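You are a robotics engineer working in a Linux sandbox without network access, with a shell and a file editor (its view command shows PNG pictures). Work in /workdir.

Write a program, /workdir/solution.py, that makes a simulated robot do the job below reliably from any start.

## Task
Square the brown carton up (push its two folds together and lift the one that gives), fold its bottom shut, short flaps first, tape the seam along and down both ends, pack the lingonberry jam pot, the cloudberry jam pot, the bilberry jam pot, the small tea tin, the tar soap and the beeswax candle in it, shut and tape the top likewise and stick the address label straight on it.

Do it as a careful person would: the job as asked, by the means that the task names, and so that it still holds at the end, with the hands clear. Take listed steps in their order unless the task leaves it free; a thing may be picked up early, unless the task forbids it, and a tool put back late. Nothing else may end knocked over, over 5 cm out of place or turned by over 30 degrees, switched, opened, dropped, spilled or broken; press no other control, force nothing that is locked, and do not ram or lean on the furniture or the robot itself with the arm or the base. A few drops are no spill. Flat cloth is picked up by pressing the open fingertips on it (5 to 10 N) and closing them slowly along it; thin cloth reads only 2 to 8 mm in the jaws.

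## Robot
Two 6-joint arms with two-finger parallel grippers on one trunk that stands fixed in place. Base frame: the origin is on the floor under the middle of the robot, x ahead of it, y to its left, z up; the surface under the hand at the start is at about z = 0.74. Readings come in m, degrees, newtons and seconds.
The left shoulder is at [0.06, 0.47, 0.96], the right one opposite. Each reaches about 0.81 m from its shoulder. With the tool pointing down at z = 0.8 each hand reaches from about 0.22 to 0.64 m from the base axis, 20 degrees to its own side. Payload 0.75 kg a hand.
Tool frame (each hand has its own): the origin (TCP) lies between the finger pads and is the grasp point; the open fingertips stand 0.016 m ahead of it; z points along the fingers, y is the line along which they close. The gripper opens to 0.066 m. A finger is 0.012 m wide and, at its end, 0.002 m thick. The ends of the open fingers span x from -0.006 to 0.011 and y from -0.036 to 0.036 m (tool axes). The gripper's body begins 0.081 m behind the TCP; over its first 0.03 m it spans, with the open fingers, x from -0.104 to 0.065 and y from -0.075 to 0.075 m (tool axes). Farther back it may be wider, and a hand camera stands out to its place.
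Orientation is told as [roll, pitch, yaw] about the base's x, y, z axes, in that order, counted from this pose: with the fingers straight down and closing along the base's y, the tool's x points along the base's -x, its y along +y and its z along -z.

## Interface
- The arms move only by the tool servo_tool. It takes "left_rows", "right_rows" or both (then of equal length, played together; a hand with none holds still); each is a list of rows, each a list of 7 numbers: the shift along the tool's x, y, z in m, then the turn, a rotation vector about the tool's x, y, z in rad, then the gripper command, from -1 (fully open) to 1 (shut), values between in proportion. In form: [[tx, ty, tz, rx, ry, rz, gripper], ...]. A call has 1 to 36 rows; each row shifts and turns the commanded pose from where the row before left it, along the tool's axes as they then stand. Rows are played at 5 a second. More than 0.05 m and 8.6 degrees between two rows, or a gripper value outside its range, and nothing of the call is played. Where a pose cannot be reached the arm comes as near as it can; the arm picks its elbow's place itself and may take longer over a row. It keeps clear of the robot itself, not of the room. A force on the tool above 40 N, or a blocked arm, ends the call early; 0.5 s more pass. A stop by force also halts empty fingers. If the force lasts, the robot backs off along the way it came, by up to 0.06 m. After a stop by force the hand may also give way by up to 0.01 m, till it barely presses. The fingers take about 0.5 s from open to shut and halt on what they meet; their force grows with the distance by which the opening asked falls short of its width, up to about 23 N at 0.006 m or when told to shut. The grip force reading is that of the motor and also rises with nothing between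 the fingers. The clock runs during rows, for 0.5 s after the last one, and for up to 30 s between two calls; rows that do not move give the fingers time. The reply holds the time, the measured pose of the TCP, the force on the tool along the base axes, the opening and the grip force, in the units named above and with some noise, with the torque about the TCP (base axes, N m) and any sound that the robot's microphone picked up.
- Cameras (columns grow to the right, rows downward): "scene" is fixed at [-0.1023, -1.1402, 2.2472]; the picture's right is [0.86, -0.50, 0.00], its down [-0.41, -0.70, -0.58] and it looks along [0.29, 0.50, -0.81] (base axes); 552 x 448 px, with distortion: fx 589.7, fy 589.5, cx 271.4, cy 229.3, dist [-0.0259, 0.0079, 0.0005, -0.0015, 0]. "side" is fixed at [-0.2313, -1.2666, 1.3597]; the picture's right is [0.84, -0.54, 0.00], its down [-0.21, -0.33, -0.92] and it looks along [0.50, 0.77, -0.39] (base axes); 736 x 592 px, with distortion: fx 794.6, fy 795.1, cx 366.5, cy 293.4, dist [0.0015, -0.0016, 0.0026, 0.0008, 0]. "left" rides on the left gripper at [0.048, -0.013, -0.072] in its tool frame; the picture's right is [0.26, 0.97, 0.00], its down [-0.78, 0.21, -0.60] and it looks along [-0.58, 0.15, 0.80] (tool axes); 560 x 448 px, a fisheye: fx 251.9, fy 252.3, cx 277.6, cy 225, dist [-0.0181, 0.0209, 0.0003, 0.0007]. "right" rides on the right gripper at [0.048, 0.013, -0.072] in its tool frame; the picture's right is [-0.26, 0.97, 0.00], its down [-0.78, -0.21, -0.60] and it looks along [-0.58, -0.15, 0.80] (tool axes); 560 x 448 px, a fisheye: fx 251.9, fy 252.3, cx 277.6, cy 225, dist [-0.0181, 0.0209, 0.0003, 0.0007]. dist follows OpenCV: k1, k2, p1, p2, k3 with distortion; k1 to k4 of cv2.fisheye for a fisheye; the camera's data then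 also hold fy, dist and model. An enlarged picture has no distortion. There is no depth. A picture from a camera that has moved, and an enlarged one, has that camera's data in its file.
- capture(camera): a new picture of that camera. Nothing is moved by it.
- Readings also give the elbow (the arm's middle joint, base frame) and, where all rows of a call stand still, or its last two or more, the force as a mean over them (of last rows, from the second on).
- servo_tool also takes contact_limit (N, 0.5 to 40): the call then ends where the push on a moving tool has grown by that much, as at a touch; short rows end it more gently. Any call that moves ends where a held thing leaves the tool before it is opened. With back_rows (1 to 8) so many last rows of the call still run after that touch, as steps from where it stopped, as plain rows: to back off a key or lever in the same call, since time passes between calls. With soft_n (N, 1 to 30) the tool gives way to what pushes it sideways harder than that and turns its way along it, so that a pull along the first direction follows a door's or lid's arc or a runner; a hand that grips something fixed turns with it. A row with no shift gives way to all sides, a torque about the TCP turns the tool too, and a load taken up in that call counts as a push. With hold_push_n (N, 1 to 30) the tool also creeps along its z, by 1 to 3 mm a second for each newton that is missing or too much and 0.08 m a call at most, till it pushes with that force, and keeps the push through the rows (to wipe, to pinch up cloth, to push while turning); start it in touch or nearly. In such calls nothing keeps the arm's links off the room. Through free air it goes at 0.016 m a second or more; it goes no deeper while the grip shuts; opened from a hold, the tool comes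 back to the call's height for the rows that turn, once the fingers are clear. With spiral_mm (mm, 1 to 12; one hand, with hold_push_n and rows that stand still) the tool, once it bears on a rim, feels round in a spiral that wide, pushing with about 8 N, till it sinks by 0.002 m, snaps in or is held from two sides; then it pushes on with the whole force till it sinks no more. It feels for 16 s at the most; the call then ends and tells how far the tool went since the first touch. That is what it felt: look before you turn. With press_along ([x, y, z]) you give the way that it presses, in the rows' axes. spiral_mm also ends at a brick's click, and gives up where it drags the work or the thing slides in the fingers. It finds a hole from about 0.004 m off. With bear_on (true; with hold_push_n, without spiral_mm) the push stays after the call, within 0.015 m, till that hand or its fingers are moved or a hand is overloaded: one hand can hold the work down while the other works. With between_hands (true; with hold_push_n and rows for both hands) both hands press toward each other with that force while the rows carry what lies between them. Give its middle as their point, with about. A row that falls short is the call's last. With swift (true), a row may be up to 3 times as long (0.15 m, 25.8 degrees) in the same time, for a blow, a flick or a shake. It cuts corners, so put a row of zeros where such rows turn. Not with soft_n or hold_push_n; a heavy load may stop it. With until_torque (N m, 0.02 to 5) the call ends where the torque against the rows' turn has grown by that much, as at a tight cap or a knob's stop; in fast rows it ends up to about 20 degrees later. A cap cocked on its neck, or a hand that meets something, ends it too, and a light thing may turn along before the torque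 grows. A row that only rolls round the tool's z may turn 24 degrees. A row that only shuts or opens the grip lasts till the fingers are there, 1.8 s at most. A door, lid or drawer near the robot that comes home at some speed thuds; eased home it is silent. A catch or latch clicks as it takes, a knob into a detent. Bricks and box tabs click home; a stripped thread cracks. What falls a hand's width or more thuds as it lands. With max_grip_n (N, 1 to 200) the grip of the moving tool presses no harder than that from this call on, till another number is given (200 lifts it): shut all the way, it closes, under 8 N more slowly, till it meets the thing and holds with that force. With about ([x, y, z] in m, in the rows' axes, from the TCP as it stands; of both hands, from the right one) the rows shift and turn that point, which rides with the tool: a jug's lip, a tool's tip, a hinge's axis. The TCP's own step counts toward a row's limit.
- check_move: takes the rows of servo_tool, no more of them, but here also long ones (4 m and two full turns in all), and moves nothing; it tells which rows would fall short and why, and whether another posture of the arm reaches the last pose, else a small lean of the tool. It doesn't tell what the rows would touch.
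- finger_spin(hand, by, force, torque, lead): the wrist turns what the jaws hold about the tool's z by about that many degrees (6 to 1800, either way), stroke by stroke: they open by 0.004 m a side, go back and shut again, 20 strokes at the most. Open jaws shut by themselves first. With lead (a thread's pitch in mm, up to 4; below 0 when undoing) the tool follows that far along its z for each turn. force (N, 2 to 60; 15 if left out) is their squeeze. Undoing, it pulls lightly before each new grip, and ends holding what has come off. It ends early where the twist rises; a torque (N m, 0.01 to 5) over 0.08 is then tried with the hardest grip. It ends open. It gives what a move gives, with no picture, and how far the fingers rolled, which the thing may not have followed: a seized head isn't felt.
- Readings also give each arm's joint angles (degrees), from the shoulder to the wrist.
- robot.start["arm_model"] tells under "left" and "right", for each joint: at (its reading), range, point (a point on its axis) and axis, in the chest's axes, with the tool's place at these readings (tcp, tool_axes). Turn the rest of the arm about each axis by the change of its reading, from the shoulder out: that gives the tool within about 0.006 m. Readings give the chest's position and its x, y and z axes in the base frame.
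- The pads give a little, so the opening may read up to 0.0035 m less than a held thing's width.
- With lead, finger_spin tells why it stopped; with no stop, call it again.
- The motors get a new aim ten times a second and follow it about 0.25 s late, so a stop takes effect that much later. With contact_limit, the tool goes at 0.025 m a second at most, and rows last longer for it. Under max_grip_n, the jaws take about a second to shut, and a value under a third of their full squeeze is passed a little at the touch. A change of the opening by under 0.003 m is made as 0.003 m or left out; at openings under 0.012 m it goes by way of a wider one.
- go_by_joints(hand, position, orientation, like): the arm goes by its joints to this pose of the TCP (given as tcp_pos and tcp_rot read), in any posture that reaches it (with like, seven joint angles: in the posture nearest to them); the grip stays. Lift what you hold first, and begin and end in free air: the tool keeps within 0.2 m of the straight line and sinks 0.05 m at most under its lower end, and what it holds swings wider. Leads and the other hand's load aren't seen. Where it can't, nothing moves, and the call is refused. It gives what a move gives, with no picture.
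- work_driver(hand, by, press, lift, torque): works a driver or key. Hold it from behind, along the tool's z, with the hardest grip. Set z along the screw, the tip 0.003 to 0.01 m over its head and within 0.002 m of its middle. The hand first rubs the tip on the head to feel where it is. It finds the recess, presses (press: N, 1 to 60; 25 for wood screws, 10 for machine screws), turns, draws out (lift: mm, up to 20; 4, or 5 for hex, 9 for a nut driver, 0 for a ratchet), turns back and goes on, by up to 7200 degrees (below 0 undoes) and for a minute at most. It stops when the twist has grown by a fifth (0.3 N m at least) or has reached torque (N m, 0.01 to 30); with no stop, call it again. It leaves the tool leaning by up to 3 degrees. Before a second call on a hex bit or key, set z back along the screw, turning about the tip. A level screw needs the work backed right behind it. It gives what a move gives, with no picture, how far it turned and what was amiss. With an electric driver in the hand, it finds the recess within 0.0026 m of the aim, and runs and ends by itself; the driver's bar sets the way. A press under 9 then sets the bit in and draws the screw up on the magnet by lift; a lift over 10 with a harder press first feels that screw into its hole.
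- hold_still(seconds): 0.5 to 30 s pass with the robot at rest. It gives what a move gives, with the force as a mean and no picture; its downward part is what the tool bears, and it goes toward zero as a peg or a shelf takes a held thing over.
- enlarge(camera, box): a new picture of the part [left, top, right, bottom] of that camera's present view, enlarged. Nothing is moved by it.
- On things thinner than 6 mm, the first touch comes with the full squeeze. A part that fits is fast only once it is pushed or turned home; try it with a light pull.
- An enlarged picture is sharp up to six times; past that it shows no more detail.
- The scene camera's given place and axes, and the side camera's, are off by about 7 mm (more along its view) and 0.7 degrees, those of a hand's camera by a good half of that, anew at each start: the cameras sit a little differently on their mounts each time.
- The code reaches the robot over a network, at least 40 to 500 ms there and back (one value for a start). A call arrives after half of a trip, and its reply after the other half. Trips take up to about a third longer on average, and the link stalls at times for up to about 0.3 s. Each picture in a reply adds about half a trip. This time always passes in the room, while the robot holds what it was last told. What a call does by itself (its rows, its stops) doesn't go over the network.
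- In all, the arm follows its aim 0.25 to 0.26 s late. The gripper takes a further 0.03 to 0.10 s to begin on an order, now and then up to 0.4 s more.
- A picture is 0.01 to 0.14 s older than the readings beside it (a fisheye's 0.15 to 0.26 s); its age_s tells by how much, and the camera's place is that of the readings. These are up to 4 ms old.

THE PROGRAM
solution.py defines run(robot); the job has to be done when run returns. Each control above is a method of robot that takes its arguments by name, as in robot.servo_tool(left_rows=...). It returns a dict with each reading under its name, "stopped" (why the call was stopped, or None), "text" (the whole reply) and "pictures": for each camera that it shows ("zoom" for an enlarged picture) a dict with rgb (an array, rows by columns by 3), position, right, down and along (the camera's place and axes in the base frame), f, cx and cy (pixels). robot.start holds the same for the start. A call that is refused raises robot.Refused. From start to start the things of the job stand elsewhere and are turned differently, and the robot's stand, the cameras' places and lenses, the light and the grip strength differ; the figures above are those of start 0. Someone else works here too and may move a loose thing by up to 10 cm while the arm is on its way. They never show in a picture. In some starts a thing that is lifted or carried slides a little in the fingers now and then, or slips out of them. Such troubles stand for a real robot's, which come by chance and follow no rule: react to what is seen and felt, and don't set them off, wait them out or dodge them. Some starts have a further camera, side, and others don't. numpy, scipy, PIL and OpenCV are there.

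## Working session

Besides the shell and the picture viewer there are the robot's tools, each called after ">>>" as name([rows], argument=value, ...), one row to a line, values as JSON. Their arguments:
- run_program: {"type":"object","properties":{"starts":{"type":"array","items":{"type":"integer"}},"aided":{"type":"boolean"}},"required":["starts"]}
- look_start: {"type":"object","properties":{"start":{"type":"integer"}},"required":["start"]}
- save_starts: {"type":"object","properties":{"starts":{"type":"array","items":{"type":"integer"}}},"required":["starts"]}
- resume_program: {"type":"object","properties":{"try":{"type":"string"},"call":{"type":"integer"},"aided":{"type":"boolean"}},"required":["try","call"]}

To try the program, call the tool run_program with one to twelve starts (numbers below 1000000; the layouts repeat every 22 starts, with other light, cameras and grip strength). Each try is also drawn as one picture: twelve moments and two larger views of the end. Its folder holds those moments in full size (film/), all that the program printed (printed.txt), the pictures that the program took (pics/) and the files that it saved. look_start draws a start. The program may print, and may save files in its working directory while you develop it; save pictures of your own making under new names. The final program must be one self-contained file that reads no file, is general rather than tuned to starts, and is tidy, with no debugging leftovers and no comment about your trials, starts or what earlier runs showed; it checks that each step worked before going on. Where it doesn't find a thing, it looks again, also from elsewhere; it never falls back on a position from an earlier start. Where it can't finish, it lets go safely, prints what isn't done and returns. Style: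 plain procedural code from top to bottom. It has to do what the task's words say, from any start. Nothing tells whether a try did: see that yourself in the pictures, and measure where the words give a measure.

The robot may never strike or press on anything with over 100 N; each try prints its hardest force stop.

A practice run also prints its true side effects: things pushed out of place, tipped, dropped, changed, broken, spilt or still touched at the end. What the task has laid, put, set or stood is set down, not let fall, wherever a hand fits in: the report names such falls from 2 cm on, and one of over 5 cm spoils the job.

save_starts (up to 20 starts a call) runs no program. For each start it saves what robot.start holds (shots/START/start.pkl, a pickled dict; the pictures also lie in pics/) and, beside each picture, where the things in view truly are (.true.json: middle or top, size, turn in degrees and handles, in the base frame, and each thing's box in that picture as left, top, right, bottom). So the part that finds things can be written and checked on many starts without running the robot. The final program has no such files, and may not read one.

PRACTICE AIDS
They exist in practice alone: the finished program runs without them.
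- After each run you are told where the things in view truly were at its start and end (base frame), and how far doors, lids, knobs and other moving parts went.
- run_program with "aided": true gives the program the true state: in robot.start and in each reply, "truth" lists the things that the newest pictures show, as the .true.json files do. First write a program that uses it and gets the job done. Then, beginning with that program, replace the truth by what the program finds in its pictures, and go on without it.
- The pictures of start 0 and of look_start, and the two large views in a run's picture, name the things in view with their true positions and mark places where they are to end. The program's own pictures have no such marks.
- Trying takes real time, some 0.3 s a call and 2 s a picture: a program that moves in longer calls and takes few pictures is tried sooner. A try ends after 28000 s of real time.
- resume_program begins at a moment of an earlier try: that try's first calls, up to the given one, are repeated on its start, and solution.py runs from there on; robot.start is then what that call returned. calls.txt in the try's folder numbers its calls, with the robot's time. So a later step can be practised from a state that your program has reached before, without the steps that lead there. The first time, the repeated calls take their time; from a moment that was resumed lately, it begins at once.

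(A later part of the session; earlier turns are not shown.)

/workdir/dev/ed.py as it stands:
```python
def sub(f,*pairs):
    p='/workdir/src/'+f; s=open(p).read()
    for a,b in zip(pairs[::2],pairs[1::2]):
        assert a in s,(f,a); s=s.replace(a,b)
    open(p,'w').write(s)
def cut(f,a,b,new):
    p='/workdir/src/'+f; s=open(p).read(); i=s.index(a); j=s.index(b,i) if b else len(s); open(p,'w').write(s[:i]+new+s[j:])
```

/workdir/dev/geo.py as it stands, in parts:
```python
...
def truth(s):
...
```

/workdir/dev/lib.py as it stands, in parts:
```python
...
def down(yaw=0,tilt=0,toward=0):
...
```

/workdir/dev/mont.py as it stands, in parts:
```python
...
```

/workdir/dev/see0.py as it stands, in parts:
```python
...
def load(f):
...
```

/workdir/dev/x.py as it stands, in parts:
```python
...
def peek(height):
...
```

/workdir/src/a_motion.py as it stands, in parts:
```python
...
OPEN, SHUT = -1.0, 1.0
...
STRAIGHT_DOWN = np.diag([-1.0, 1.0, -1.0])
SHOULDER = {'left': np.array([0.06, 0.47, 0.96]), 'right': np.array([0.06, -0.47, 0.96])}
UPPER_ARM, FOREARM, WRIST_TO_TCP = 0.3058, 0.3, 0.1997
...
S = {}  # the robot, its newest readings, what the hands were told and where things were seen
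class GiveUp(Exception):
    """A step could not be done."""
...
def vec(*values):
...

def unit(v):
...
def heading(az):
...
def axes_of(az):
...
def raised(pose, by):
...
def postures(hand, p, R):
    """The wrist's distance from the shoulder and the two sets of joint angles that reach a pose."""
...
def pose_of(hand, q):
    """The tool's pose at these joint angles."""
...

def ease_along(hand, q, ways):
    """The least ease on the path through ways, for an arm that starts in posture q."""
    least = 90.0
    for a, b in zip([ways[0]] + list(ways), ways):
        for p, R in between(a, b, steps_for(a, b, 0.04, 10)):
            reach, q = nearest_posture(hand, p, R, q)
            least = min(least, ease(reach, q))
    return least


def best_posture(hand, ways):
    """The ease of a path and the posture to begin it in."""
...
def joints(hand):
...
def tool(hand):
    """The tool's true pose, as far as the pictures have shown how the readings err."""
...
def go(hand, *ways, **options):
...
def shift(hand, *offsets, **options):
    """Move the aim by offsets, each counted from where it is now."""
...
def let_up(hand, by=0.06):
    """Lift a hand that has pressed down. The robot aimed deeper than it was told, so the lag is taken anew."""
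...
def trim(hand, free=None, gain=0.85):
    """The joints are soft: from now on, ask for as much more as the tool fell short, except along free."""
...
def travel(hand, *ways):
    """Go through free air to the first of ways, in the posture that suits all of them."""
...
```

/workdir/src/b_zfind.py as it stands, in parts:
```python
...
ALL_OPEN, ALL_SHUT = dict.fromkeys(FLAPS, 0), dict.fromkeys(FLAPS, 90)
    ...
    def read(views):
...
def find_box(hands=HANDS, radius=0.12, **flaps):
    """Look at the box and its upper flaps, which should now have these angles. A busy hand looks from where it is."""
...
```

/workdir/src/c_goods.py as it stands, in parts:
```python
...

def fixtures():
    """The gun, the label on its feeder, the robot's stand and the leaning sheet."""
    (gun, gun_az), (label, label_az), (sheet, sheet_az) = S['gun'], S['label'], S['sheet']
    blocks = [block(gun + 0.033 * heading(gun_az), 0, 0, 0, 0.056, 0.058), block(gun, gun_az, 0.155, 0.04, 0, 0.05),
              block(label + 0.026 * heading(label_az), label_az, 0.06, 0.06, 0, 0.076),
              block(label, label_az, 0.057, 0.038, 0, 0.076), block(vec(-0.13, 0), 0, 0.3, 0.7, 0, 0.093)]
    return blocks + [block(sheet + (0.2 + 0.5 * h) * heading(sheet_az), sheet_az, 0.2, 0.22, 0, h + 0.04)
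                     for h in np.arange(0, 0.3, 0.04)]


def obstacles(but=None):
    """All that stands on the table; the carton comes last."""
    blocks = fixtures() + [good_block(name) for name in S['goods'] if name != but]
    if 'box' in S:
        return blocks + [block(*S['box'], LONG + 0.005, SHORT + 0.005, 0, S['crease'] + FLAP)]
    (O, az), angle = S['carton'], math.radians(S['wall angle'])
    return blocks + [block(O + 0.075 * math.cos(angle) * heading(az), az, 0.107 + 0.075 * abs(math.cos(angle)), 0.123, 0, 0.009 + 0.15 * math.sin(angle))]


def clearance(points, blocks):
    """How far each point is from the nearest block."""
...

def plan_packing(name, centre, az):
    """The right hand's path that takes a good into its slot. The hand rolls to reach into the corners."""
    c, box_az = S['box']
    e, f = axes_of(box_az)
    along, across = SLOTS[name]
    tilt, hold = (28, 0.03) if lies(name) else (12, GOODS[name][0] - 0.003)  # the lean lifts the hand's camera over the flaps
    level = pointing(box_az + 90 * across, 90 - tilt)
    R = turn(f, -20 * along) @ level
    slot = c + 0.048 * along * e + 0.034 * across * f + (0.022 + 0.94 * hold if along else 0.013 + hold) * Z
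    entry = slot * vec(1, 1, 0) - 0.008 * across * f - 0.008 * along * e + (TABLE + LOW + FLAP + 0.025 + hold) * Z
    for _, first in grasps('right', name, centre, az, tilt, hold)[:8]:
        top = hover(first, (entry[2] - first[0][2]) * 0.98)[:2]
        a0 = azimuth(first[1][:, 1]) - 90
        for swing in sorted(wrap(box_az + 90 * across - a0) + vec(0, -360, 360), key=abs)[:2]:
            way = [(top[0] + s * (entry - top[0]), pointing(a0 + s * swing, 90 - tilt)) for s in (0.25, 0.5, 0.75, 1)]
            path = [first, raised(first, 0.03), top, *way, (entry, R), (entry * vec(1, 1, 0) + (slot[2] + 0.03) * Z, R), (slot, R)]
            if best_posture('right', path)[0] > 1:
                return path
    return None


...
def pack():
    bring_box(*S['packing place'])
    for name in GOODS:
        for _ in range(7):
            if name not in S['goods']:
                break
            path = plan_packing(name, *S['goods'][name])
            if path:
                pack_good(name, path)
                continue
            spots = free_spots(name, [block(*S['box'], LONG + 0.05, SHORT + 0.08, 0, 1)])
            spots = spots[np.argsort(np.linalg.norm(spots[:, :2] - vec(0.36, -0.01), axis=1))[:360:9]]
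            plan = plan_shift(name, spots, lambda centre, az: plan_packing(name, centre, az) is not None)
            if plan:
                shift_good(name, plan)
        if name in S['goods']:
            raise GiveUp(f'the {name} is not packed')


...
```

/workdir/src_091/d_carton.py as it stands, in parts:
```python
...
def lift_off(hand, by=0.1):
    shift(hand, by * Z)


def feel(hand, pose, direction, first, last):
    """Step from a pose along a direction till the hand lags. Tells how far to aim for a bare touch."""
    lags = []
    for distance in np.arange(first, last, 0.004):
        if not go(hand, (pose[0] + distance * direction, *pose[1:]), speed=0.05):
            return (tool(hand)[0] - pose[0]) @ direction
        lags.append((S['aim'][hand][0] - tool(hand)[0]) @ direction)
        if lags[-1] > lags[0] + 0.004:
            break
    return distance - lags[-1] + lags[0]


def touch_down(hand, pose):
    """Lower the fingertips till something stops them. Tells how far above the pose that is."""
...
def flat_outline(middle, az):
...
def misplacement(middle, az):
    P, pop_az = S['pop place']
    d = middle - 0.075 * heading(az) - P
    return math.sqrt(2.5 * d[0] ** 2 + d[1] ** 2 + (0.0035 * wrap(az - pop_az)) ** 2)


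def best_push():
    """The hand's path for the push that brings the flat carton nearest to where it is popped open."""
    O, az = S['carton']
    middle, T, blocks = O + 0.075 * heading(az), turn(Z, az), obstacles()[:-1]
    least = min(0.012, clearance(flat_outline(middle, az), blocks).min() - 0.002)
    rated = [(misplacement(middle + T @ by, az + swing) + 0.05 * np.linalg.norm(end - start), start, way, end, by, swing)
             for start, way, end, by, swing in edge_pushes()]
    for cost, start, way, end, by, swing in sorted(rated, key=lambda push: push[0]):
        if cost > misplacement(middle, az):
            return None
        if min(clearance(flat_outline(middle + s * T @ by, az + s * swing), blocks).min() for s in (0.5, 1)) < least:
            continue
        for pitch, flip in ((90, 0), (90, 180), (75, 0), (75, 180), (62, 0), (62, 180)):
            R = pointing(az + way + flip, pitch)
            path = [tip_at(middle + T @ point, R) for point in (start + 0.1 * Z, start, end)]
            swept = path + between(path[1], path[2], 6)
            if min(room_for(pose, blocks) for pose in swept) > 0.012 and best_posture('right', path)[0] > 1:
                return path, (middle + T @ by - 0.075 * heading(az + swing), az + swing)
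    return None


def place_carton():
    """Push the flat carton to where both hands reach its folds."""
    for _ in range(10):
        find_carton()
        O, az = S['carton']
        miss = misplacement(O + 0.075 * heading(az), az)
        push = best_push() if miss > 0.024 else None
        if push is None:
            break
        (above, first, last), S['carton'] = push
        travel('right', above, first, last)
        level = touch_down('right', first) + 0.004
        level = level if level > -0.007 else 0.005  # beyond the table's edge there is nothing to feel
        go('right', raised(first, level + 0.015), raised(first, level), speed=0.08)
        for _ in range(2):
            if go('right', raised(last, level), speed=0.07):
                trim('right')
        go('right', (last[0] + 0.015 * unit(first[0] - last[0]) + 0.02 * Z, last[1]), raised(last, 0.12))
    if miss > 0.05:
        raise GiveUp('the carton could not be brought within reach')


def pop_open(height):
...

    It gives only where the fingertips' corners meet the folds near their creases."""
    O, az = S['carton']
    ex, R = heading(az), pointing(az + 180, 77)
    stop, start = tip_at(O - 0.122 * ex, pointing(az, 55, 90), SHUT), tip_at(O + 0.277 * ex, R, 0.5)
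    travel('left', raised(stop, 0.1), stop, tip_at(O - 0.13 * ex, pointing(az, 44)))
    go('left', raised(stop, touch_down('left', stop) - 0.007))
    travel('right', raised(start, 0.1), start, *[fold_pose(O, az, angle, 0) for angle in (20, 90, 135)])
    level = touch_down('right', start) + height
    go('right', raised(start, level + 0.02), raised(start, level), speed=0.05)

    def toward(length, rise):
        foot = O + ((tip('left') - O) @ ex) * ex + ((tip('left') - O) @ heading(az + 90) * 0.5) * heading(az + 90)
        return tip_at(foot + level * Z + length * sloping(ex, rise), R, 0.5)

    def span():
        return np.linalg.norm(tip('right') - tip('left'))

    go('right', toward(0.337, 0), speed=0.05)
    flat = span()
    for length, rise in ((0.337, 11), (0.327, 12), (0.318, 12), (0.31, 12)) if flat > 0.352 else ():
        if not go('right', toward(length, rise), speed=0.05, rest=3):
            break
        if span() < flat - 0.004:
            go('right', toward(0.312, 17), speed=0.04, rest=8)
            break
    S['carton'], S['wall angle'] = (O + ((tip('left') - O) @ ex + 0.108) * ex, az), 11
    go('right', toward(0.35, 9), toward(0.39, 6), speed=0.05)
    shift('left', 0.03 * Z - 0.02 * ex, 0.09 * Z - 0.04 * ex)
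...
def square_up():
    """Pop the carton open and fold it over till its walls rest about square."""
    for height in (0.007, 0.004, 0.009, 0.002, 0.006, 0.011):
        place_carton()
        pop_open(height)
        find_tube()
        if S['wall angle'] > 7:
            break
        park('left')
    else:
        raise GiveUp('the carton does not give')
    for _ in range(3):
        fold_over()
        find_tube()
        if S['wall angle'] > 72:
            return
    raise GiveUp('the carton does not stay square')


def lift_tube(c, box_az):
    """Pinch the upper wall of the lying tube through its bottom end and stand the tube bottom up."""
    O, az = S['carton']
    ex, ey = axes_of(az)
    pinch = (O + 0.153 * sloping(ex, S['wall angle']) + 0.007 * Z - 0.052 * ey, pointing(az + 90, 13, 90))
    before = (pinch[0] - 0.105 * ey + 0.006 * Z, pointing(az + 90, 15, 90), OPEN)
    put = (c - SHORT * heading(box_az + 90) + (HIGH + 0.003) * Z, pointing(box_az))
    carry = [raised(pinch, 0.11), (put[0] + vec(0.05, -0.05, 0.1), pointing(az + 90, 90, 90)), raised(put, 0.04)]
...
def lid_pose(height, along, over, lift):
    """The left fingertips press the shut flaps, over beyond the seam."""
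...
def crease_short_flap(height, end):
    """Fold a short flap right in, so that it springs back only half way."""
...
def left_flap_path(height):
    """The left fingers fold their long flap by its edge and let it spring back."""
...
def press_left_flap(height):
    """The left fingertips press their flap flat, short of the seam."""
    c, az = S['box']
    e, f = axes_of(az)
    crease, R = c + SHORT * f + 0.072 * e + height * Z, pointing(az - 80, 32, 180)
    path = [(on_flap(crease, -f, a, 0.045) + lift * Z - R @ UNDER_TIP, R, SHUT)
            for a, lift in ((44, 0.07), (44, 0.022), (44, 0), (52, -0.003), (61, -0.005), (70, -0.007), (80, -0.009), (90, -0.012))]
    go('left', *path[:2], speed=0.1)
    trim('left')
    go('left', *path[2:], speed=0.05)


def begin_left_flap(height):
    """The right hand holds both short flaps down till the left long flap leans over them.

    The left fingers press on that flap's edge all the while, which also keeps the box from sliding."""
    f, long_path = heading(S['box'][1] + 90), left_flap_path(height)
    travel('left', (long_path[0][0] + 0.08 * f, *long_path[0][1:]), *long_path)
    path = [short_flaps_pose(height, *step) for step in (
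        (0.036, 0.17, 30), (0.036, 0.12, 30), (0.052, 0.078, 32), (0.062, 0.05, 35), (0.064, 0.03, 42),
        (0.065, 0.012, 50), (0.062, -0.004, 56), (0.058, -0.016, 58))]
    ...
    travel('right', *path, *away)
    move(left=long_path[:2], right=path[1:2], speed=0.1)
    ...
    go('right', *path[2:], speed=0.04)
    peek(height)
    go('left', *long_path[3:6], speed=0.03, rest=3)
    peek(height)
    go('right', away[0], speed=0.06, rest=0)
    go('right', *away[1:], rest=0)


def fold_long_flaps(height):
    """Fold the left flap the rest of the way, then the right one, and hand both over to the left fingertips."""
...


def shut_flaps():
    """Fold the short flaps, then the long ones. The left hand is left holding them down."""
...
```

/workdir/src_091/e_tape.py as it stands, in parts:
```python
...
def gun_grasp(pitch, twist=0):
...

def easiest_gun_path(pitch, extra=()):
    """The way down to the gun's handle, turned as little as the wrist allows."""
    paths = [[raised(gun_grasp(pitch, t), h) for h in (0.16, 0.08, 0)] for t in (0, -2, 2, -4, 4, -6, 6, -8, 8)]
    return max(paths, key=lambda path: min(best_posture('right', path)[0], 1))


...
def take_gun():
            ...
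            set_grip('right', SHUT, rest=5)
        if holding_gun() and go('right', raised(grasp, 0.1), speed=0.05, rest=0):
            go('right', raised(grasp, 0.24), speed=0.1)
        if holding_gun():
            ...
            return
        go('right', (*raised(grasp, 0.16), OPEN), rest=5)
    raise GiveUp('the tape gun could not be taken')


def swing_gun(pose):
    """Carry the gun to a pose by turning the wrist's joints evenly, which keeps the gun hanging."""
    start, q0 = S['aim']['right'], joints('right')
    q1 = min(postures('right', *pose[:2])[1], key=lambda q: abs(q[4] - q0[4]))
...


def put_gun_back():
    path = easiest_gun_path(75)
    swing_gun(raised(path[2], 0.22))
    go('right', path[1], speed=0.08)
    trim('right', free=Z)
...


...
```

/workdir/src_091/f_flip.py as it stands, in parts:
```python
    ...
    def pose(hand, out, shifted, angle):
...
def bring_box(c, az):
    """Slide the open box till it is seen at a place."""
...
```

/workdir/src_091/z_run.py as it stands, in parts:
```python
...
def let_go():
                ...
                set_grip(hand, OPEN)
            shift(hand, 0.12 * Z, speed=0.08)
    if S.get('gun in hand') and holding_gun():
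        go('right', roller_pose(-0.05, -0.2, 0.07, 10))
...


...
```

```bash
cd /workdir; rm -rf src_092; cp -r src src_092; cat > /tmp/e1.py <<'E'
exec(open('/workdir/dev/ed.py').read())
sub('a_motion.py','''def ease_along(hand, q, ways):''','''def in_reach(hand, pose, reach=0.585):
    """A pose, drawn toward the shoulder at its height as far as the arm's length asks."""
    x, y, z = pose[0] - WRIST_TO_TCP * pose[1][:, 2] - SHOULDER[hand]
    excess = max(0, 1 - math.sqrt(max(reach ** 2 - z * z, 0.01)) / math.hypot(x, y))
    return (pose[0] - excess * vec(x, y, 0), *pose[1:])


def ease_along(hand, q, ways):''')
sub('d_carton.py','''    shift(hand, by * Z)


def feel(hand, pose, direction, first, last):
    """Step from a pose along a direction till the hand lags. Tells how far to aim for a bare touch."""
    lags = []
''','''    go(hand, in_reach(hand, raised(S['aim'][hand], by), 0.595))


def feel(hand, pose, direction, first, last):
    """Step from a pose along a direction till the hand lags or is pushed back. Tells how far to aim for a bare touch."""
    lags, pushes = [], []
''','''        if lags[-1] > lags[0] + 0.004:
''','''        pushes.append(-direction @ S['now'][hand + '_force'])
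        if lags[-1] > lags[0] + 0.004 or pushes[-1] > pushes[0] + 12:
''','''        level = touch_down('right', first) + 0.004
        level = level if level > -0.007 else 0.005  # beyond the table's edge there is nothing to feel
        go('right', raised(first, level + 0.015), raised(first, level), speed=0.08)
''','''        level = touch_down('right', first) + 0.004
        if level < -0.007:  # beyond the table's edge there is nothing to feel, so the carton's top has to tell
            go('right', raised(first, 0.045))
            level = touch_down('right', (first[0] + 0.09 * unit(last[0] - first[0]) + 0.008 * Z, *first[1:])) + 0.004
            shift('right', 0.035 * Z)
            go('right', raised(first, level + 0.03), rest=0)
        go('right', raised(first, level + 0.015), raised(first, level), speed=0.08)
''','''    level = touch_down('right', start) + height
    go('right', raised(start, level + 0.02), raised(start, level), speed=0.05)
''','''    level = touch_down('right', start) + height + 0.002
    wanted = tool('right')[0][2] + height
''','''    go('right', toward(0.337, 0), speed=0.05)
    flat = span()
''','''    for _ in range(3):
        go('right', raised(start, level + 0.02), raised(start, level), speed=0.05)
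        go('right', toward(0.337, 0), speed=0.05)
        miss = wanted - tool('right')[0][2]
        if abs(miss) < 0.0013:
            break
        level += 0.8 * np.clip(miss, -0.005, 0.005)
    flat = span()
''','(0.007, 0.004, 0.009, 0.002, 0.006, 0.011)','(0.0043, 0.0035, 0.0053, 0.0043, 0.0065, 0.002, 0.004)')
cut('d_carton.py','def fold_long_flaps(height):','''    peek(height)
    c, az = S['box']
    e, f = axes_of(az)
    steps = [(0, 0.06), (0, 0.015)] + [(a, -0.007) for a in range(0, 81''','''def crease_left_flap(height):
    """Fold the left flap the rest of the way, so that it keeps the short flaps down by itself."""
    path = left_flap_path(height)
    go('left', *path[6:11], speed=0.05, rest=3)
    go('left', *path[11:], speed=0.08)


def fold_long_flaps(height):
    """Press the left flap flat, fold the right one, and hand both over to the left fingertips."""
    press_left_flap(height)
''')
sub('d_carton.py','''    go('left', *path[:2], speed=0.1)
    trim('left')
    go('left', *path[2:], speed=0.05)
''','''    if np.linalg.norm(tool('left')[0] - path[0][0]) > 0.12:
        travel('left', raised(path[0], 0.03), *path, lid_pose(height, -0.065, 0.02, 0))
    go('left', *path[:2], speed=0.1)
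    trim('left')
    go('left', *path[2:], speed=0.05)
''')
cut('d_carton.py','def shut_flaps():',None,'''def short_flaps_caught():
    return S['flaps']['left'] > 21 and S['flaps']['far'] > 66


def catch_short_flaps(height):
    """Fold the short flaps and get the left long flap over them."""
    bring_box(*S['box place'])
    for name, end in 2 * (('far', 1), ('near', -1)):
        if S['flaps'][name] < 40:
            crease_short_flap(height, end)
            find_box(['right'], **{name: 55})
    begin_left_flap(height)
    find_box(['right'], 0.04, far=85, near=85, left=35)
    if short_flaps_caught():
        crease_left_flap(height)
        find_box(['right'], 0.04, left=45)


def shut_flaps():
    """Fold the short flaps, then the long ones. The left hand is left holding them down."""
    for _ in range(4):
        if not short_flaps_caught():
            catch_short_flaps(S['crease'])
        if short_flaps_caught():
            fold_long_flaps(S['crease'])
            find_box(['right'], 0.04, **ALL_SHUT)
            if S['flaps']['right'] > 75:
                return
        let_up('left', 0.1)
        shift('left', 0.04 * Z + 0.08 * heading(S['box'][1] + 90))
        find_box(far=55, near=55, left=0, right=0)
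    raise GiveUp('the flaps could not be shut')
''')
sub('e_tape.py','''    paths = [[raised(gun_grasp(pitch, t), h) for h in (0.16, 0.08, 0)] for t in (0, -2, 2, -4, 4, -6, 6, -8, 8)]
''','''    grips = [gun_grasp(pitch, twist) for twist in (0, -2, 2, -4, 4, -6, 6, -8, 8)]
    paths = [[in_reach('right', raised(grip, 0.16)), raised(grip, 0.08), grip] for grip in grips]
''','def easiest_gun_path(pitch, extra=()):','def easiest_gun_path(pitch):',
'''go('right', raised(grasp, 0.1), speed=0.05, rest=0):
            go('right', raised(grasp, 0.24), speed=0.1)''','''go('right', in_reach('right', raised(grasp, 0.1)), speed=0.05, rest=0):
            go('right', in_reach('right', raised(grasp, 0.24), 0.565), speed=0.1)''',
"go('right', (*raised(grasp, 0.16), OPEN), rest=5)","go('right', (*in_reach('right', raised(grasp, 0.16)), OPEN), rest=5)",
"    swing_gun(raised(path[2], 0.22))\n","    swing_gun(in_reach('right', raised(path[2], 0.22), 0.565))\n")
cut('e_tape.py',"    start, q0 = S['aim']['right'], joints('right')","def put_gun_back",'''    for _ in range(3):
        start, q0 = S['aim']['right'], joints('right')
        q1 = min(postures('right', *pose[:2])[1], key=lambda q: abs(q[4] - q0[4]))
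        w0, w1 = (p - WRIST_TO_TCP * R[:, 2] for p, R, *_ in (start, pose))
        ways = []
        for s in np.linspace(0.1, 0.9, 9):
            w, q = w0 + s * (w1 - w0), q0 + s * (q1 - q0)
            R = pose_of('right', np.r_[postures('right', w - WRIST_TO_TCP * Z, STRAIGHT_DOWN)[1][0][:3], q[3:]])[1]
            ways.append((w + WRIST_TO_TCP * R[:, 2], R))
        if go('right', *ways, pose, speed=0.15, rate=32):
            return
    raise GiveUp('the tape gun could not be carried')


''')
sub('c_goods.py','def plan_packing(name, centre, az):','def plan_packing(name, centre, az, least_ease):',
"            if best_posture('right', path)[0] > 1:\n                return path","            if best_posture('right', [first, *(raised(pose, 0.02) for pose in path[1:-2]), *path[-2:]])[0] > least_ease:\n                return path",
'''        for _ in range(7):
            if name not in S['goods']:
                break
            path = plan_packing(name, *S['goods'][name])
''','''        for least_ease in (7, 7, 4, 4, 1, 1, 1, -3, -3):
            if name not in S['goods']:
                break
            path = plan_packing(name, *S['goods'][name], least_ease)
''',"plan_packing(name, centre, az) is not None","plan_packing(name, centre, az, least_ease + 1) is not None")
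sub('z_run.py',"            shift(hand, 0.12 * Z, speed=0.08)\n","            lift_off(hand, 0.12)\n")
E
python3 /tmp/e1.py && PEEK=roller,label python3 dev/mk.py "$(cat dev/ALL)" && cat dev/dryall.sh; nproc; ls shots | tr '\n' ' '
```

```text
cd /workdir; python3 dev/mk.py "$(cat dev/ALL)" && (python3 dev/dry.py $(seq 0 10) > /tmp/a.txt 2>&1 & python3 dev/dry.py $(seq 11 21) > /tmp/b.txt 2>&1; wait; cat /tmp/a.txt /tmp/b.txt | grep -v '^GAVE' | sed 's/MOVE //g; s/  */ /g; s/0\././g; s/\[ /[/g; s/LOW EASE/E/g; s/==== end//; s/ [0-9:]*$//'| cut -c1-700)
2
0 1 10 11 12 13 14 15 16 17 18 19 2 20 21 22 23 24 25 26 27 28 29 3 30 31 32 33 34 35 36 37 38 39 4 5 6 7 8 9 
```

```bash
cd /workdir; (bash dev/dryall.sh > /tmp/dry.txt 2>&1 &) ; for d in runs/09[12]* runs/089* runs/087*; do awk -v d=${d#runs/} '/begin_left_flap/{s=1} /fold_long_flaps/{if(s==1||s==2)s=3} /press_left_flap/{s=4} /ERR find_box/{ if(s>0){printf "%s s%d %s %s %s %s\n", d, s, $6,$7,$8,$9}; if(s==1)s=2; else if(s==4)s=0}' $d/log.txt; done | awk '{a[$1]=a[$1]" | "$2" "$3" "$4" "$5" "$6} END{for(k in a)print k,a[k]}' | cut -c1-400
```

```text
089_start11  | s1 f91/88 n77/80 l31/31 r1/-1 | s3 f93/88 n75/84 l44/43 r2/-1 | s4 f92/90 n85/90 l90/89 r90/90 | s1 f83/81 n77/88 l31/32 r1/-1 | s3 f86/83 n80/88 l95/40 r1/-1 | s4 f80/? n80/90 l90/89 r88/90
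092_start3  | s1 f94/88 n68/80 l30/30 r3/-1 | s3 f94/88 n72/83 l43/41 r2/-1 | s4 f84/90 n82/90 l45/90 r89/90 | s1 f97/88 n93/88 l56/53 r51/46 | s3 f94/88 n82/88 l56/52 r49/46 | s4 f85/90 n86/90 l93/90 r89/90 | s1 f83/81 n71/87 l25/27 r2/-1 | s3 f90/84 n77/88 l92/39 r3/-1 | s4 f81/? n80/90 l91/89 r87/90
092_start15  | s1 f93/88 n58/80 l30/30 r2/-2 | s2 f92/88 n64/70 l14/14 r1/-2 | s2 f90/86 n64/69 l13/12 r2/-1 | s1 f94/88 n78/83 l42/39 r1/-2 | s3 f95/88 n76/84 l47/45 r2/-2 | s4 f81/90 n82/90 l90/90 r88/90
091_start14  | s1 f86/82 n75/88 l34/34 r2/-1 | s3 f90/84 n77/88 l45/42 r1/-1 | s4 f84/90 n81/90 l91/89 r92/90
087_start11  | s1 f92/88 n82/80 l30/30 r-0/-1 | s3 f92/88 n82/84 l43/44 r2/-1 | s4 f87/90 n85/90 l92/89 r90/90
092_start5  | s1 f92/88 n64/80 l30/30 r3/-1 | s2 f93/88 n61/70 l15/14 r2/-1 | s1 f95/88 n77/83 l42/37 r2/-1 | s3 f95/88 n74/84 l47/44 r3/-1 | s4 f83/90 n84/90 l92/90 r89/90
089_start14  | s1 f94/88 n74/81 l32/33 r2/-2 | s3 f96/88 n74/84 l48/45 r1/-2 | s4 f82/90 n86/90 l92/90 r92/90
087_start1  | s1 f96/88 n81/80 l31/31 r1/-1 | s3 f90/88 n82/84 l44/44 r2/-1 | s4 f88/90 n85/90 l91/89 r90/90
087_start5  | s1 f76/88 n12/80 l30/31 r2/-1 | s2 f92/88 n-6/71 l17/15 r1/-1 | s2 f80/77 n2/80 l15/14 r2/-1 | s2 f80/76 n-12/82 l15/14 r2/-1 | s1 f79/86 n-1/85 l34/35 r2/-1 | s2 f83/81 n-7/80 l17/16 r3/-1 | s2 f85/80 n-0/79 l17/16 r4/1 | s2 f82/78 n1/81 l17/16 r3/1 | s2 f81/78 n6/81 l16/16 r3/1 | s1 f90/86 n83/85 l37/36 r2/1 | s3 f88/87 n85/86 l43/44 r5/1 | s4 f91/90 n84/90 l91/89 r89/90
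089_start9  | s1 f92/88 n55/80 l30/30 r2/-0 | s2 f91/88 n63/70 l15/14 r1/-0 | s2 f90/85 n65/70 l13/13 r2/1 | s1 f92/88 n77/82 l34/34 r3/1 | s3 f95/88 n76/84 l44/42 r1/-1 | s4 f87/90 n86/90 l91/90 r86/90 | s1 f81/80 n74/88 l26/28 r1/-1 | s3 f93/88 n77/88 l41/39 r1/-1 | s4 f79/? n86/90 l91/90 r87/90
092_start20  | s1 f93/88 n56/80 l28/28 r2/-1 | s2 f92/87 n61/69 l14/13 r0/-1 | s2 f90/85 n60/69 l12/12 r4/1 | s1 f91/88 n76/82 l34/35 r3/-0 | s3 f94/88 n76/84 l44/43 r4/-1 | s4 f75/90 n78/90 l88/90 r86/90 | s1 f94/87 n82/87 l54/52 r55/52 | s3 f89/87 n82/87 l57/52 r54/52 | s4 f84/90 n88/90 l92/90 r87/90 | s1 f90/85 n71/85 l33/33 r1/-1 | s3 f91/86 n76/86 l44/41 r1/-1 | s4 f91/? n93/90 l92/89 r88/90
092_start0  | s1 f93/88 n70/79 l28/28 r2/-1 | s3 f95/88 n76/83 l45/42 r1/-2 | s4 f87/90 n84/90 l91/90 r87/90 | s1 f81/79 n75/88 l26/26 r2/-2 | s3 f93/88 n79/89 l94/37 r1/-2 | s4 f89/? n94/90 l90/89 r87/90
```

```bash
sleep 420; cat /tmp/dry.txt; cat /tmp/a.txt /tmp/b.txt | cut -c1-400
```

```text
0 cpu 7 M7 P2 | label plan ('right', (30, 0, 90)) |  641 t1342
1 cpu 5 M9 P2 | label plan ('right', (30, 0, -90)) |  667 t1393
2 cpu 14 M6 P10 | GAVE UP the carton could not be brought within reach |  357 t578
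3 cpu 83 M6 P2 | label plan ('right', (38, 0, -90)) |  628 t1317
4 cpu 5 M8 P2 | label plan ('left', (30, 0, 90)) |  646 t1335 05:55:50 | NEAR fix r lift_tube
5 cpu 13 M7 P3 | label plan ('right', (38, 0, 90)) |  668 t1379 05:56:03 | NEAR fix r lift_tube
6 cpu 6 M7 P2 | label plan ('left', (30, 0, 90)) |  639 t1319
7 cpu 5 M7 P1 | label plan ('right', (38, 0, -90)) |  610 t1285
8 cpu 4 M7 P2 | label plan ('right', (38, 0, -90)) |  642 t1339 05:56:19 | NEAR lingo l pop_open
9 cpu 4 M6 P2 | label plan ('left', (30, 20, 90)) |  622 t1294
10 cpu 5 M7 P3 | label plan ('right', (30, 20, 90)) |  670 t1390 05:56:28 | NEAR fix r place_carton
11 cpu 4 M8 P1 | label plan ('left', (30, 0, 90)) |  620 t1272 05:54:01 | NEAR small l turn_over
12 cpu 4 M7 P2 | label plan ('left', (30, -20, -90)) |  638 t1325 05:54:06 | E l begin_left_flap -2 | E l crease_left_flap -2
13 cpu 81 M8 P2 | GAVE UP the small tea tin is not packed |  442 t893
14 cpu 4 M8 P1 | label plan ('left', (30, 0, 90)) |  620 t1290
15 cpu 5 M8 P1 | label plan ('right', (30, 0, 90)) |  628 t1325
16 cpu 4 M7 P2 | label plan ('left', (30, 35, 90)) |  637 t1321
17 cpu 4 M7 P2 | label plan ('left', (30, 35, 90)) |  634 t1317 05:55:44 | NEAR bilbe r place_carton
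18 cpu 1 M3 P0 | GAVE UP the goods could not be moved out of the way |  53 t119
19 cpu 6 M6 P2 | label plan ('left', (30, 35, 90)) |  620 t1309 05:55:51 | NEAR fix r place_carton 8 | NEAR cloud r place_carton
20 cpu 4 M8 P2 | label plan ('right', (38, 0, 90)) |  654 t1349 05:55:55 | NEAR cloud r place_carton 11 | NEAR fix r lift_tube
21 cpu 4 M6 P2 | label plan ('right', (38, 0, 90)) |  627 t1326
0 cpu 7 M7 P2 | label plan ('right', (30, 0, 90)) | ==== end 641 t1342 05:54:03
1 cpu 5 M9 P2 | label plan ('right', (30, 0, -90)) | ==== end 667 t1393 05:54:08
GAVE UP square_up the carton could not be brought within reach
2 cpu 14 M6 P10 | GAVE UP the carton could not be brought within reach | ==== end 357 t578 05:54:22
3 cpu 83 M6 P2 | label plan ('right', (38, 0, -90)) | ==== end 628 t1317 05:55:45
4 cpu 5 M8 P2 | label plan ('left', (30, 0, 90)) | ==== end 646 t1335 05:55:50 | NEAR fix r lift_tube 10
5 cpu 13 M7 P3 | label plan ('right', (38, 0, 90)) | ==== end 668 t1379 05:56:03 | NEAR fix r lift_tube 10
6 cpu 6 M7 P2 | label plan ('left', (30, 0, 90)) | ==== end 639 t1319 05:56:09
7 cpu 5 M7 P1 | label plan ('right', (38, 0, -90)) | ==== end 610 t1285 05:56:14
8 cpu 4 M7 P2 | label plan ('right', (38, 0, -90)) | ==== end 642 t1339 05:56:19 | NEAR lingo l pop_open 10
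9 cpu 4 M6 P2 | label plan ('left', (30, 20, 90)) | ==== end 622 t1294 05:56:23
10 cpu 5 M7 P3 | label plan ('right', (30, 20, 90)) | ==== end 670 t1390 05:56:28 | NEAR fix r place_carton 3
11 cpu 4 M8 P1 | label plan ('left', (30, 0, 90)) | ==== end 620 t1272 05:54:01 | NEAR small l turn_over 9
12 cpu 4 M7 P2 | label plan ('left', (30, -20, -90)) | ==== end 638 t1325 05:54:06 | E l begin_left_flap -2 | E l crease_left_flap -2
GAVE UP pack the small tea tin is not packed
13 cpu 81 M8 P2 | GAVE UP the small tea tin is not packed | ==== end 442 t893 05:55:27
14 cpu 4 M8 P1 | label plan ('left', (30, 0, 90)) | ==== end 620 t1290 05:55:31
15 cpu 5 M8 P1 | label plan ('right', (30, 0, 90)) | ==== end 628 t1325 05:55:36
16 cpu 4 M7 P2 | label plan ('left', (30, 35, 90)) | ==== end 637 t1321 05:55:40
17 cpu 4 M7 P2 | label plan ('left', (30, 35, 90)) | ==== end 634 t1317 05:55:44 | NEAR bilbe r place_carton 9
GAVE UP clear_work_area the goods could not be moved out of the way
18 cpu 1 M3 P0 | GAVE UP the goods could not be moved out of the way | ==== end 53 t119 05:55:45
19 cpu 6 M6 P2 | label plan ('left', (30, 35, 90)) | ==== end 620 t1309 05:55:51 | NEAR fix r place_carton 8 | NEAR cloud r place_carton 3
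20 cpu 4 M8 P2 | label plan ('right', (38, 0, 90)) | ==== end 654 t1349 05:55:55 | NEAR cloud r place_carton 11 | NEAR fix r lift_tube 10
21 cpu 4 M6 P2 | label plan ('right', (38, 0, 90)) | ==== end 627 t1326 05:55:59
```

```bash
cd /workdir; mkdir -p v; cat > dev/dryx.py <<'E'
if __import__('os').environ.get('X'):
    _cp=choose_places
    def choose_places():
        _cp(); print('table',S['table'].round(3),'pop',S['pop place'],'box',S['box place'],'pack',S['packing place'],'\ncarton',S['carton'],'gun',S['gun'],'label',S['label'],'sheet',S['sheet'],'\n',{n[:4]:(p[0][:2].round(2).tolist(),round(p[1])) for n,p in S['goods'].items()})
E
(X=1 P=1 V=1 python3 dev/dry.py 2 | grep -E "table|carton|PUSH|MOVE|ling" | grep -v "place_carton:" | cut -c1-300) ; (X=1 P=1 V=1 python3 dev/dry.py 18 | grep -E "table|carton|PUSH|MOVE|ling" | cut -c1-300); python3 dev/mont.py v/m.png 2 1 v/d2.png v/d18.png
```

```text
table [ 0.213 -0.998] pop (array([ 0.306, -0.18 ,  0.74 ]), -87.0) box (array([ 0.33 , -0.115,  0.74 ]), -5.0) pack (array([ 0.37, -0.25,  0.74]), -2.0) 
carton (array([ 0.341, -0.326,  0.74 ]), -4.658827131447589) gun (array([ 0.415, -0.6  ,  0.74 ]), 15.035896339713348) label (array([ 0.51 , -0.022,  0.74 ]), 1.1143304451257732) sheet (array([ 0.619, -0.345,  0.74 ]), -3.706197026885139) 
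 {'tar ': ([0.4, 0.16], 52), 'ling': ([0.53, -0.13], 0), 'clou': ([0.34, -0.11], 0), 'bilb': ([0.38, -0.03], 0), 'smal': ([0.3, 0.04], 0), 'bees': ([0.42, 0.07], 0)}
GAVE UP square_up the carton could not be brought within reach
MOVE tar s [0.4  0.16] [0.41 0.2 ]
MOVE beesw [0.42 0.07] [0.49 0.12]
MOVE small [0.3  0.04] [ 0.55 -0.69]
MOVE bilbe [ 0.38 -0.03] [ 0.4  -0.73]
MOVE cloud [ 0.34 -0.11] [ 0.3  -0.76]
good lingonberry jam pot [ 0.533 -0.129  0.   ] 1
good lingonberry jam pot [ 0.498 -0.777 60.   ] 1
MOVE lingo [ 0.53 -0.13] [ 0.5  -0.78]
PUSH (array([ 0.34, -0.3 ]), -8)
PUSH (array([ 0.35, -0.21]), -6)
PUSH (array([ 0.35, -0.2 ]), -7)
PUSH (array([ 0.35, -0.2 ]), -8)
PUSH (array([ 0.35, -0.2 ]), -9)
PUSH (array([ 0.36, -0.19]), -10)
PUSH (array([ 0.36, -0.19]), -11)
PUSH (array([ 0.36, -0.19]), -12)
PUSH (array([ 0.36, -0.18]), -13)
PUSH (array([ 0.36, -0.18]), -14)
GAVE UP the carton could not be brought within reach
NEAR fix r place_carton 20
table [ 0.308 -0.847] pop (array([ 0.427, -0.15 ,  0.74 ]), -87.0) box (array([ 0.419, -0.115,  0.74 ]), -5.0) pack (array([ 0.419, -0.25 ,  0.74 ]), -2.0) 
carton (array([ 0.497, -0.122,  0.74 ]), -89.55557582816702) gun (array([ 0.524, -0.53 ,  0.74 ]), 10.484681500578848) label (array([0.652, 0.131, 0.74 ]), 0.04284416596630137) sheet (array([ 0.754, -0.226,  0.74 ]), -0.30603177404898757) 
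 {'tar ': ([0.54, 0.11], 65), 'ling': ([0.42, 0.29], 0), 'clou': ([0.56, 0.02], 0), 'bilb': ([0.45, 0.16], 0), 'smal': ([0.45, 0.04], 0), 'bees': ([0.33, 0.11], 0)}
MOVE bilbe [0.45 0.16] [0.48 0.2 ]
MOVE beesw [0.33 0.11] [ 0.35 -0.67]
MOVE small [0.45 0.04] [ 0.5  -0.66]
```

View /workdir/v/m.png

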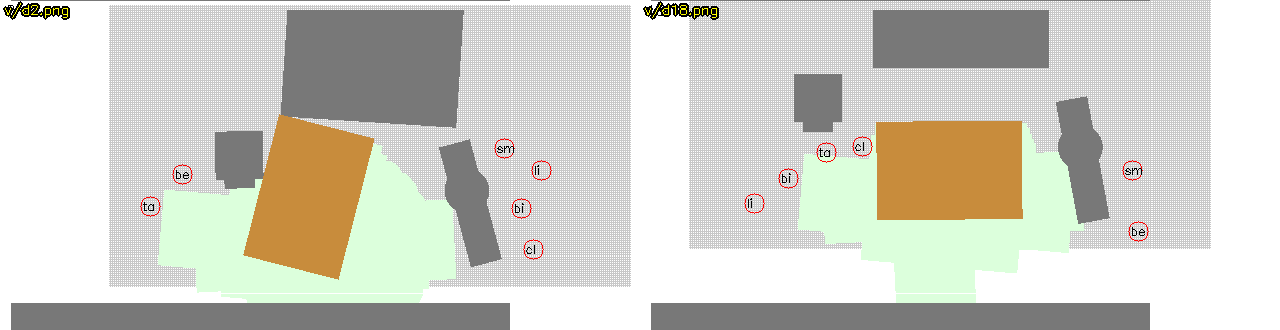

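```bash
cd /workdir; python3 - <<'E'
import sys; sys.path.insert(0,'/workdir/dev'); import geo, numpy as np
for s in range(22):
    T=geo.truth(str(s)); t=T.get('brown carton') or T['brown carton inside']; print(s,np.round(t.get('centre',t.get('top'))[:2],2),round(t['yaw']),end=' | ')
E
```

```text
0 [ 0.47 -0.41] -84 | 1 [ 0.45 -0.28] -90 | 2 [ 0.34 -0.33] -5 | 3 [ 0.45 -0.28] -90 | 4 [ 0.43 -0.24] -86 | 5 [ 0.46 -0.35] -82 | 6 [ 0.45 -0.19] -81 | 7 [ 0.39 -0.42] -92 | 8 [ 0.44 -0.35] -88 | 9 [ 0.45 -0.21] -69 | 10 [ 0.47 -0.33] -92 | 11 [ 0.46 -0.12] -96 | 12 [ 0.46 -0.13] -109 | 13 [ 0.45 -0.38] -90 | 14 [ 0.49 -0.18] -90 | 15 [ 0.42 -0.41] -76 | 16 [ 0.46 -0.28] -82 | 17 [ 0.41 -0.24] -103 | 18 [ 0.46 -0.12] -90 | 19 [ 0.49 -0.31] -105 | 20 [ 0.41 -0.23] -119 | 21 [ 0.45 -0.32] -95 | 
```

```bash
cd /workdir; python3 - <<'E'
exec(open('/workdir/dev/ed.py').read())
sub('d_carton.py',"    d = middle - 0.075 * heading(az) - P\n","    d = middle - 0.075 * heading(pop_az) - P\n")
E
python3 dev/mk.py "$(cat dev/ALL)"; (X=1 P=1 V=1 python3 dev/dry.py 2 | grep -E "PUSH|GAVE|label plan" | grep -v "place_carton:" | cut -c1-300)
```

```text
GAVE UP square_up the carton could not be brought within reach
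PUSH (array([ 0.34, -0.3 ]), -8)
PUSH (array([ 0.34, -0.3 ]), -9)
PUSH (array([ 0.34, -0.33]), -12)
PUSH (array([ 0.34, -0.33]), -13)
PUSH (array([ 0.34, -0.33]), -14)
PUSH (array([ 0.34, -0.33]), -16)
PUSH (array([ 0.34, -0.32]), -17)
PUSH (array([ 0.34, -0.32]), -18)
PUSH (array([ 0.34, -0.32]), -20)
PUSH (array([ 0.34, -0.32]), -21)
GAVE UP the carton could not be brought within reach
```

```bash
cd /workdir; ls shots/2/pics; python3 - <<'E'
import sys; sys.path.insert(0,'/workdir/dev'); import geo, numpy as np
T=geo.truth('2')
for k,t in T.items():
    if 'flap' not in k and 'wall' not in k: print(k,{a:b for a,b in t.items() if a in('centre','top','size','yaw','tilt')})
E
```

```text
000_left.json
000_left.png
000_left.true.json
000_right.json
000_right.png
000_right.true.json
000_scene.json
000_scene.png
000_scene.true.json
000_side.json
000_side.png
000_side.true.json
brown carton {'centre': [0.341, -0.328, 0.742], 'size': [0.21, 0.096, 0.004], 'yaw': -5.0, 'tilt': 0}
lingonberry jam pot {'centre': [0.535, -0.13, 0.771], 'size': [0.048, 0.048, 0.063], 'yaw': -99.0, 'tilt': 0}
brown carton inside {'top': [0.337, -0.37, 0.818], 'size': [0.198, 0.138], 'yaw': -5.0}
cloudberry jam pot {'centre': [0.344, -0.113, 0.771], 'size': [0.048, 0.048, 0.063], 'yaw': -146.0, 'tilt': 0}
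bilberry jam pot {'centre': [0.382, -0.026, 0.771], 'size': [0.048, 0.048, 0.063], 'yaw': -110.0, 'tilt': 0}
small tea tin {'centre': [0.3, 0.042, 0.774], 'size': [0.05, 0.05, 0.068], 'yaw': 50.0, 'tilt': 0}
tar soap {'centre': [0.398, 0.157, 0.753], 'size': [0.066, 0.044, 0.026], 'yaw': 53.0, 'tilt': 0}
beeswax candle {'centre': [0.415, 0.076, 0.769], 'size': [0.042, 0.042, 0.058], 'yaw': -7.0, 'tilt': 0}
address label {'centre': [0.51, -0.022, 0.815], 'size': [0.076, 0.114, 0.0], 'yaw': -89.0, 'tilt': 0}
label feeder {'centre': [0.536, -0.021, 0.777], 'size': [0.12, 0.118, 0.075], 'yaw': -89.0, 'tilt': 0}
red tape gun {'centre': [0.414, -0.603, 0.769], 'size': [0.307, 0.125, 0.058], 'yaw': 14.0, 'tilt': 0}
```

View /workdir/shots/2/pics/000_scene.png

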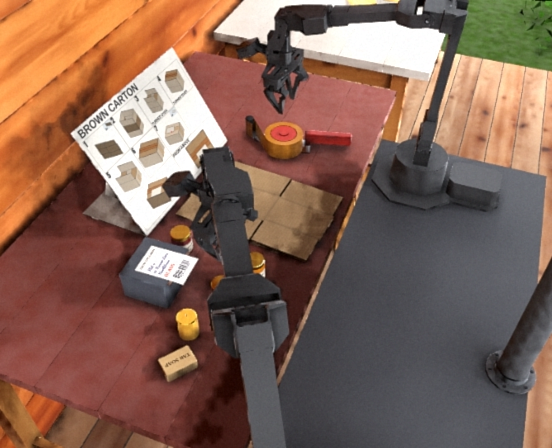

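```bash
cd /workdir; python3 - <<'E'
exec(open('/workdir/dev/ed.py').read())
sub('c_goods.py',"def fixtures():","def fixtures(but=None):","for h in np.arange(0, 0.3, 0.04)]","for h in np.arange(0, 0.3, 0.04) if but != 'sheet']","blocks = fixtures() + [good","blocks = fixtures(but) + [good")
sub('d_carton.py',"""    least = min(0.012, clearance(flat_outline(middle, az), blocks).min() - 0.002)
""","""    loose = obstacles(but='sheet')[:-1]  # the carton may slide along the sheet's foot
    least = min(0.012, clearance(flat_outline(middle, az), loose).min() - 0.002)
""","az + s * swing), blocks).min()","az + s * swing), loose).min()")
E
python3 dev/mk.py "$(cat dev/ALL)"; (X=1 P=1 V=1 python3 dev/dry.py 2 | grep -E "PUSH|GAVE|label plan|NEAR" | grep -v "place_carton:" | cut -c1-300)
```

```text
PUSH (array([ 0.39, -0.2 ]), -35)
PUSH (array([ 0.35, -0.16]), -41)
PUSH (array([ 0.35, -0.17]), -43)
PUSH (array([ 0.34, -0.17]), -45)
PUSH (array([ 0.34, -0.17]), -47)
PUSH (array([ 0.34, -0.17]), -49)
PUSH (array([ 0.34, -0.17]), -64)
PUSH (array([ 0.31, -0.18]), -85)
label plan ('right', (38, -20, -90))
NEAR fix r place_carton 7
NEAR fix r lift_tube 9
NEAR bilbe r take_gun 19
NEAR bilbe r put_gun_back 21
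```

```bash
cd /workdir; cat > /tmp/push.py <<'E'
import sys,pickle,numpy as np,os,time
os.chdir('/tmp')
G={}; exec(open('/workdir/solution.py').read(),G); S=G['S']; G['log']=lambda *a:None
st=pickle.load(open('/workdir/shots/2/start.pkl','rb'))
class R: start=st
G['begin'](R)
S.update(pickle.load(open('/workdir/dev/scene_%s.pk'%sys.argv[1],'rb'))); S['goods']={}; S['wall angle']=2; S['toppled']=set()
G['choose_places'](); c0=S['carton']; h=G['heading']
rng=np.random.default_rng(0)
for k in range(8):
    S['carton']=c0; 
    if sys.argv[2:]: a=float(sys.argv[2]); S['carton']=(c0[0]+0.075*h(c0[1])-0.075*h(a),a)
    out=[]
    for i in range(12):
        O,az=S['carton']; m=G['misplacement'](O+0.075*h(az),az)
        p=G['best_push']() if m>0.024 else None
        if p is None: break
        O2,az2=p[1]; d=np.linalg.norm(O2-O)+abs(az2-az)*0.002
        S['carton']=(O2+rng.normal(0,0.003+0.08*d,3)*(1,1,0),az2+rng.normal(0,1+25*d)); out.append('%.2f,%.2f,%d'%(*S['carton'][0][:2],S['carton'][1]))
    print(len(out),'miss %.3f'%m,' '.join(out))
E
time python3 /tmp/push.py 2
```

```text
8 miss 0.003 0.39,-0.21,-34 0.33,-0.28,-29 0.35,-0.25,-40 0.33,-0.23,-49 0.32,-0.23,-57 0.32,-0.14,-73 0.31,-0.14,-86 0.30,-0.18,-87
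8 miss 0.013 0.38,-0.19,-33 0.39,-0.18,-35 0.33,-0.13,-39 0.33,-0.13,-40 0.37,-0.13,-51 0.32,-0.15,-60 0.31,-0.15,-82 0.32,-0.18,-89
12 miss 0.152 0.39,-0.21,-27 0.41,-0.20,-34 0.37,-0.28,-36 0.38,-0.26,-38 0.38,-0.27,-41 0.33,-0.23,-37 0.33,-0.22,-36 0.32,-0.23,-36 0.32,-0.23,-41 0.33,-0.23,-47 0.33,-0.23,-55 0.29,-0.15,-72
5 miss 0.007 0.38,-0.20,-39 0.36,-0.14,-45 0.34,-0.16,-54 0.33,-0.17,-73 0.30,-0.18,-85
1 miss 0.310 0.39,-0.18,-29
1 miss 0.336 0.41,-0.18,-28
2 miss 0.292 0.39,-0.20,-33 0.40,-0.19,-38
7 miss 0.013 0.37,-0.18,-34 0.34,-0.21,-48 0.34,-0.21,-54 0.33,-0.21,-74 0.32,-0.22,-92 0.33,-0.17,-87 0.31,-0.17,-86
real	0m42.270s
user	0m41.275s
sys	0m0.102s
```

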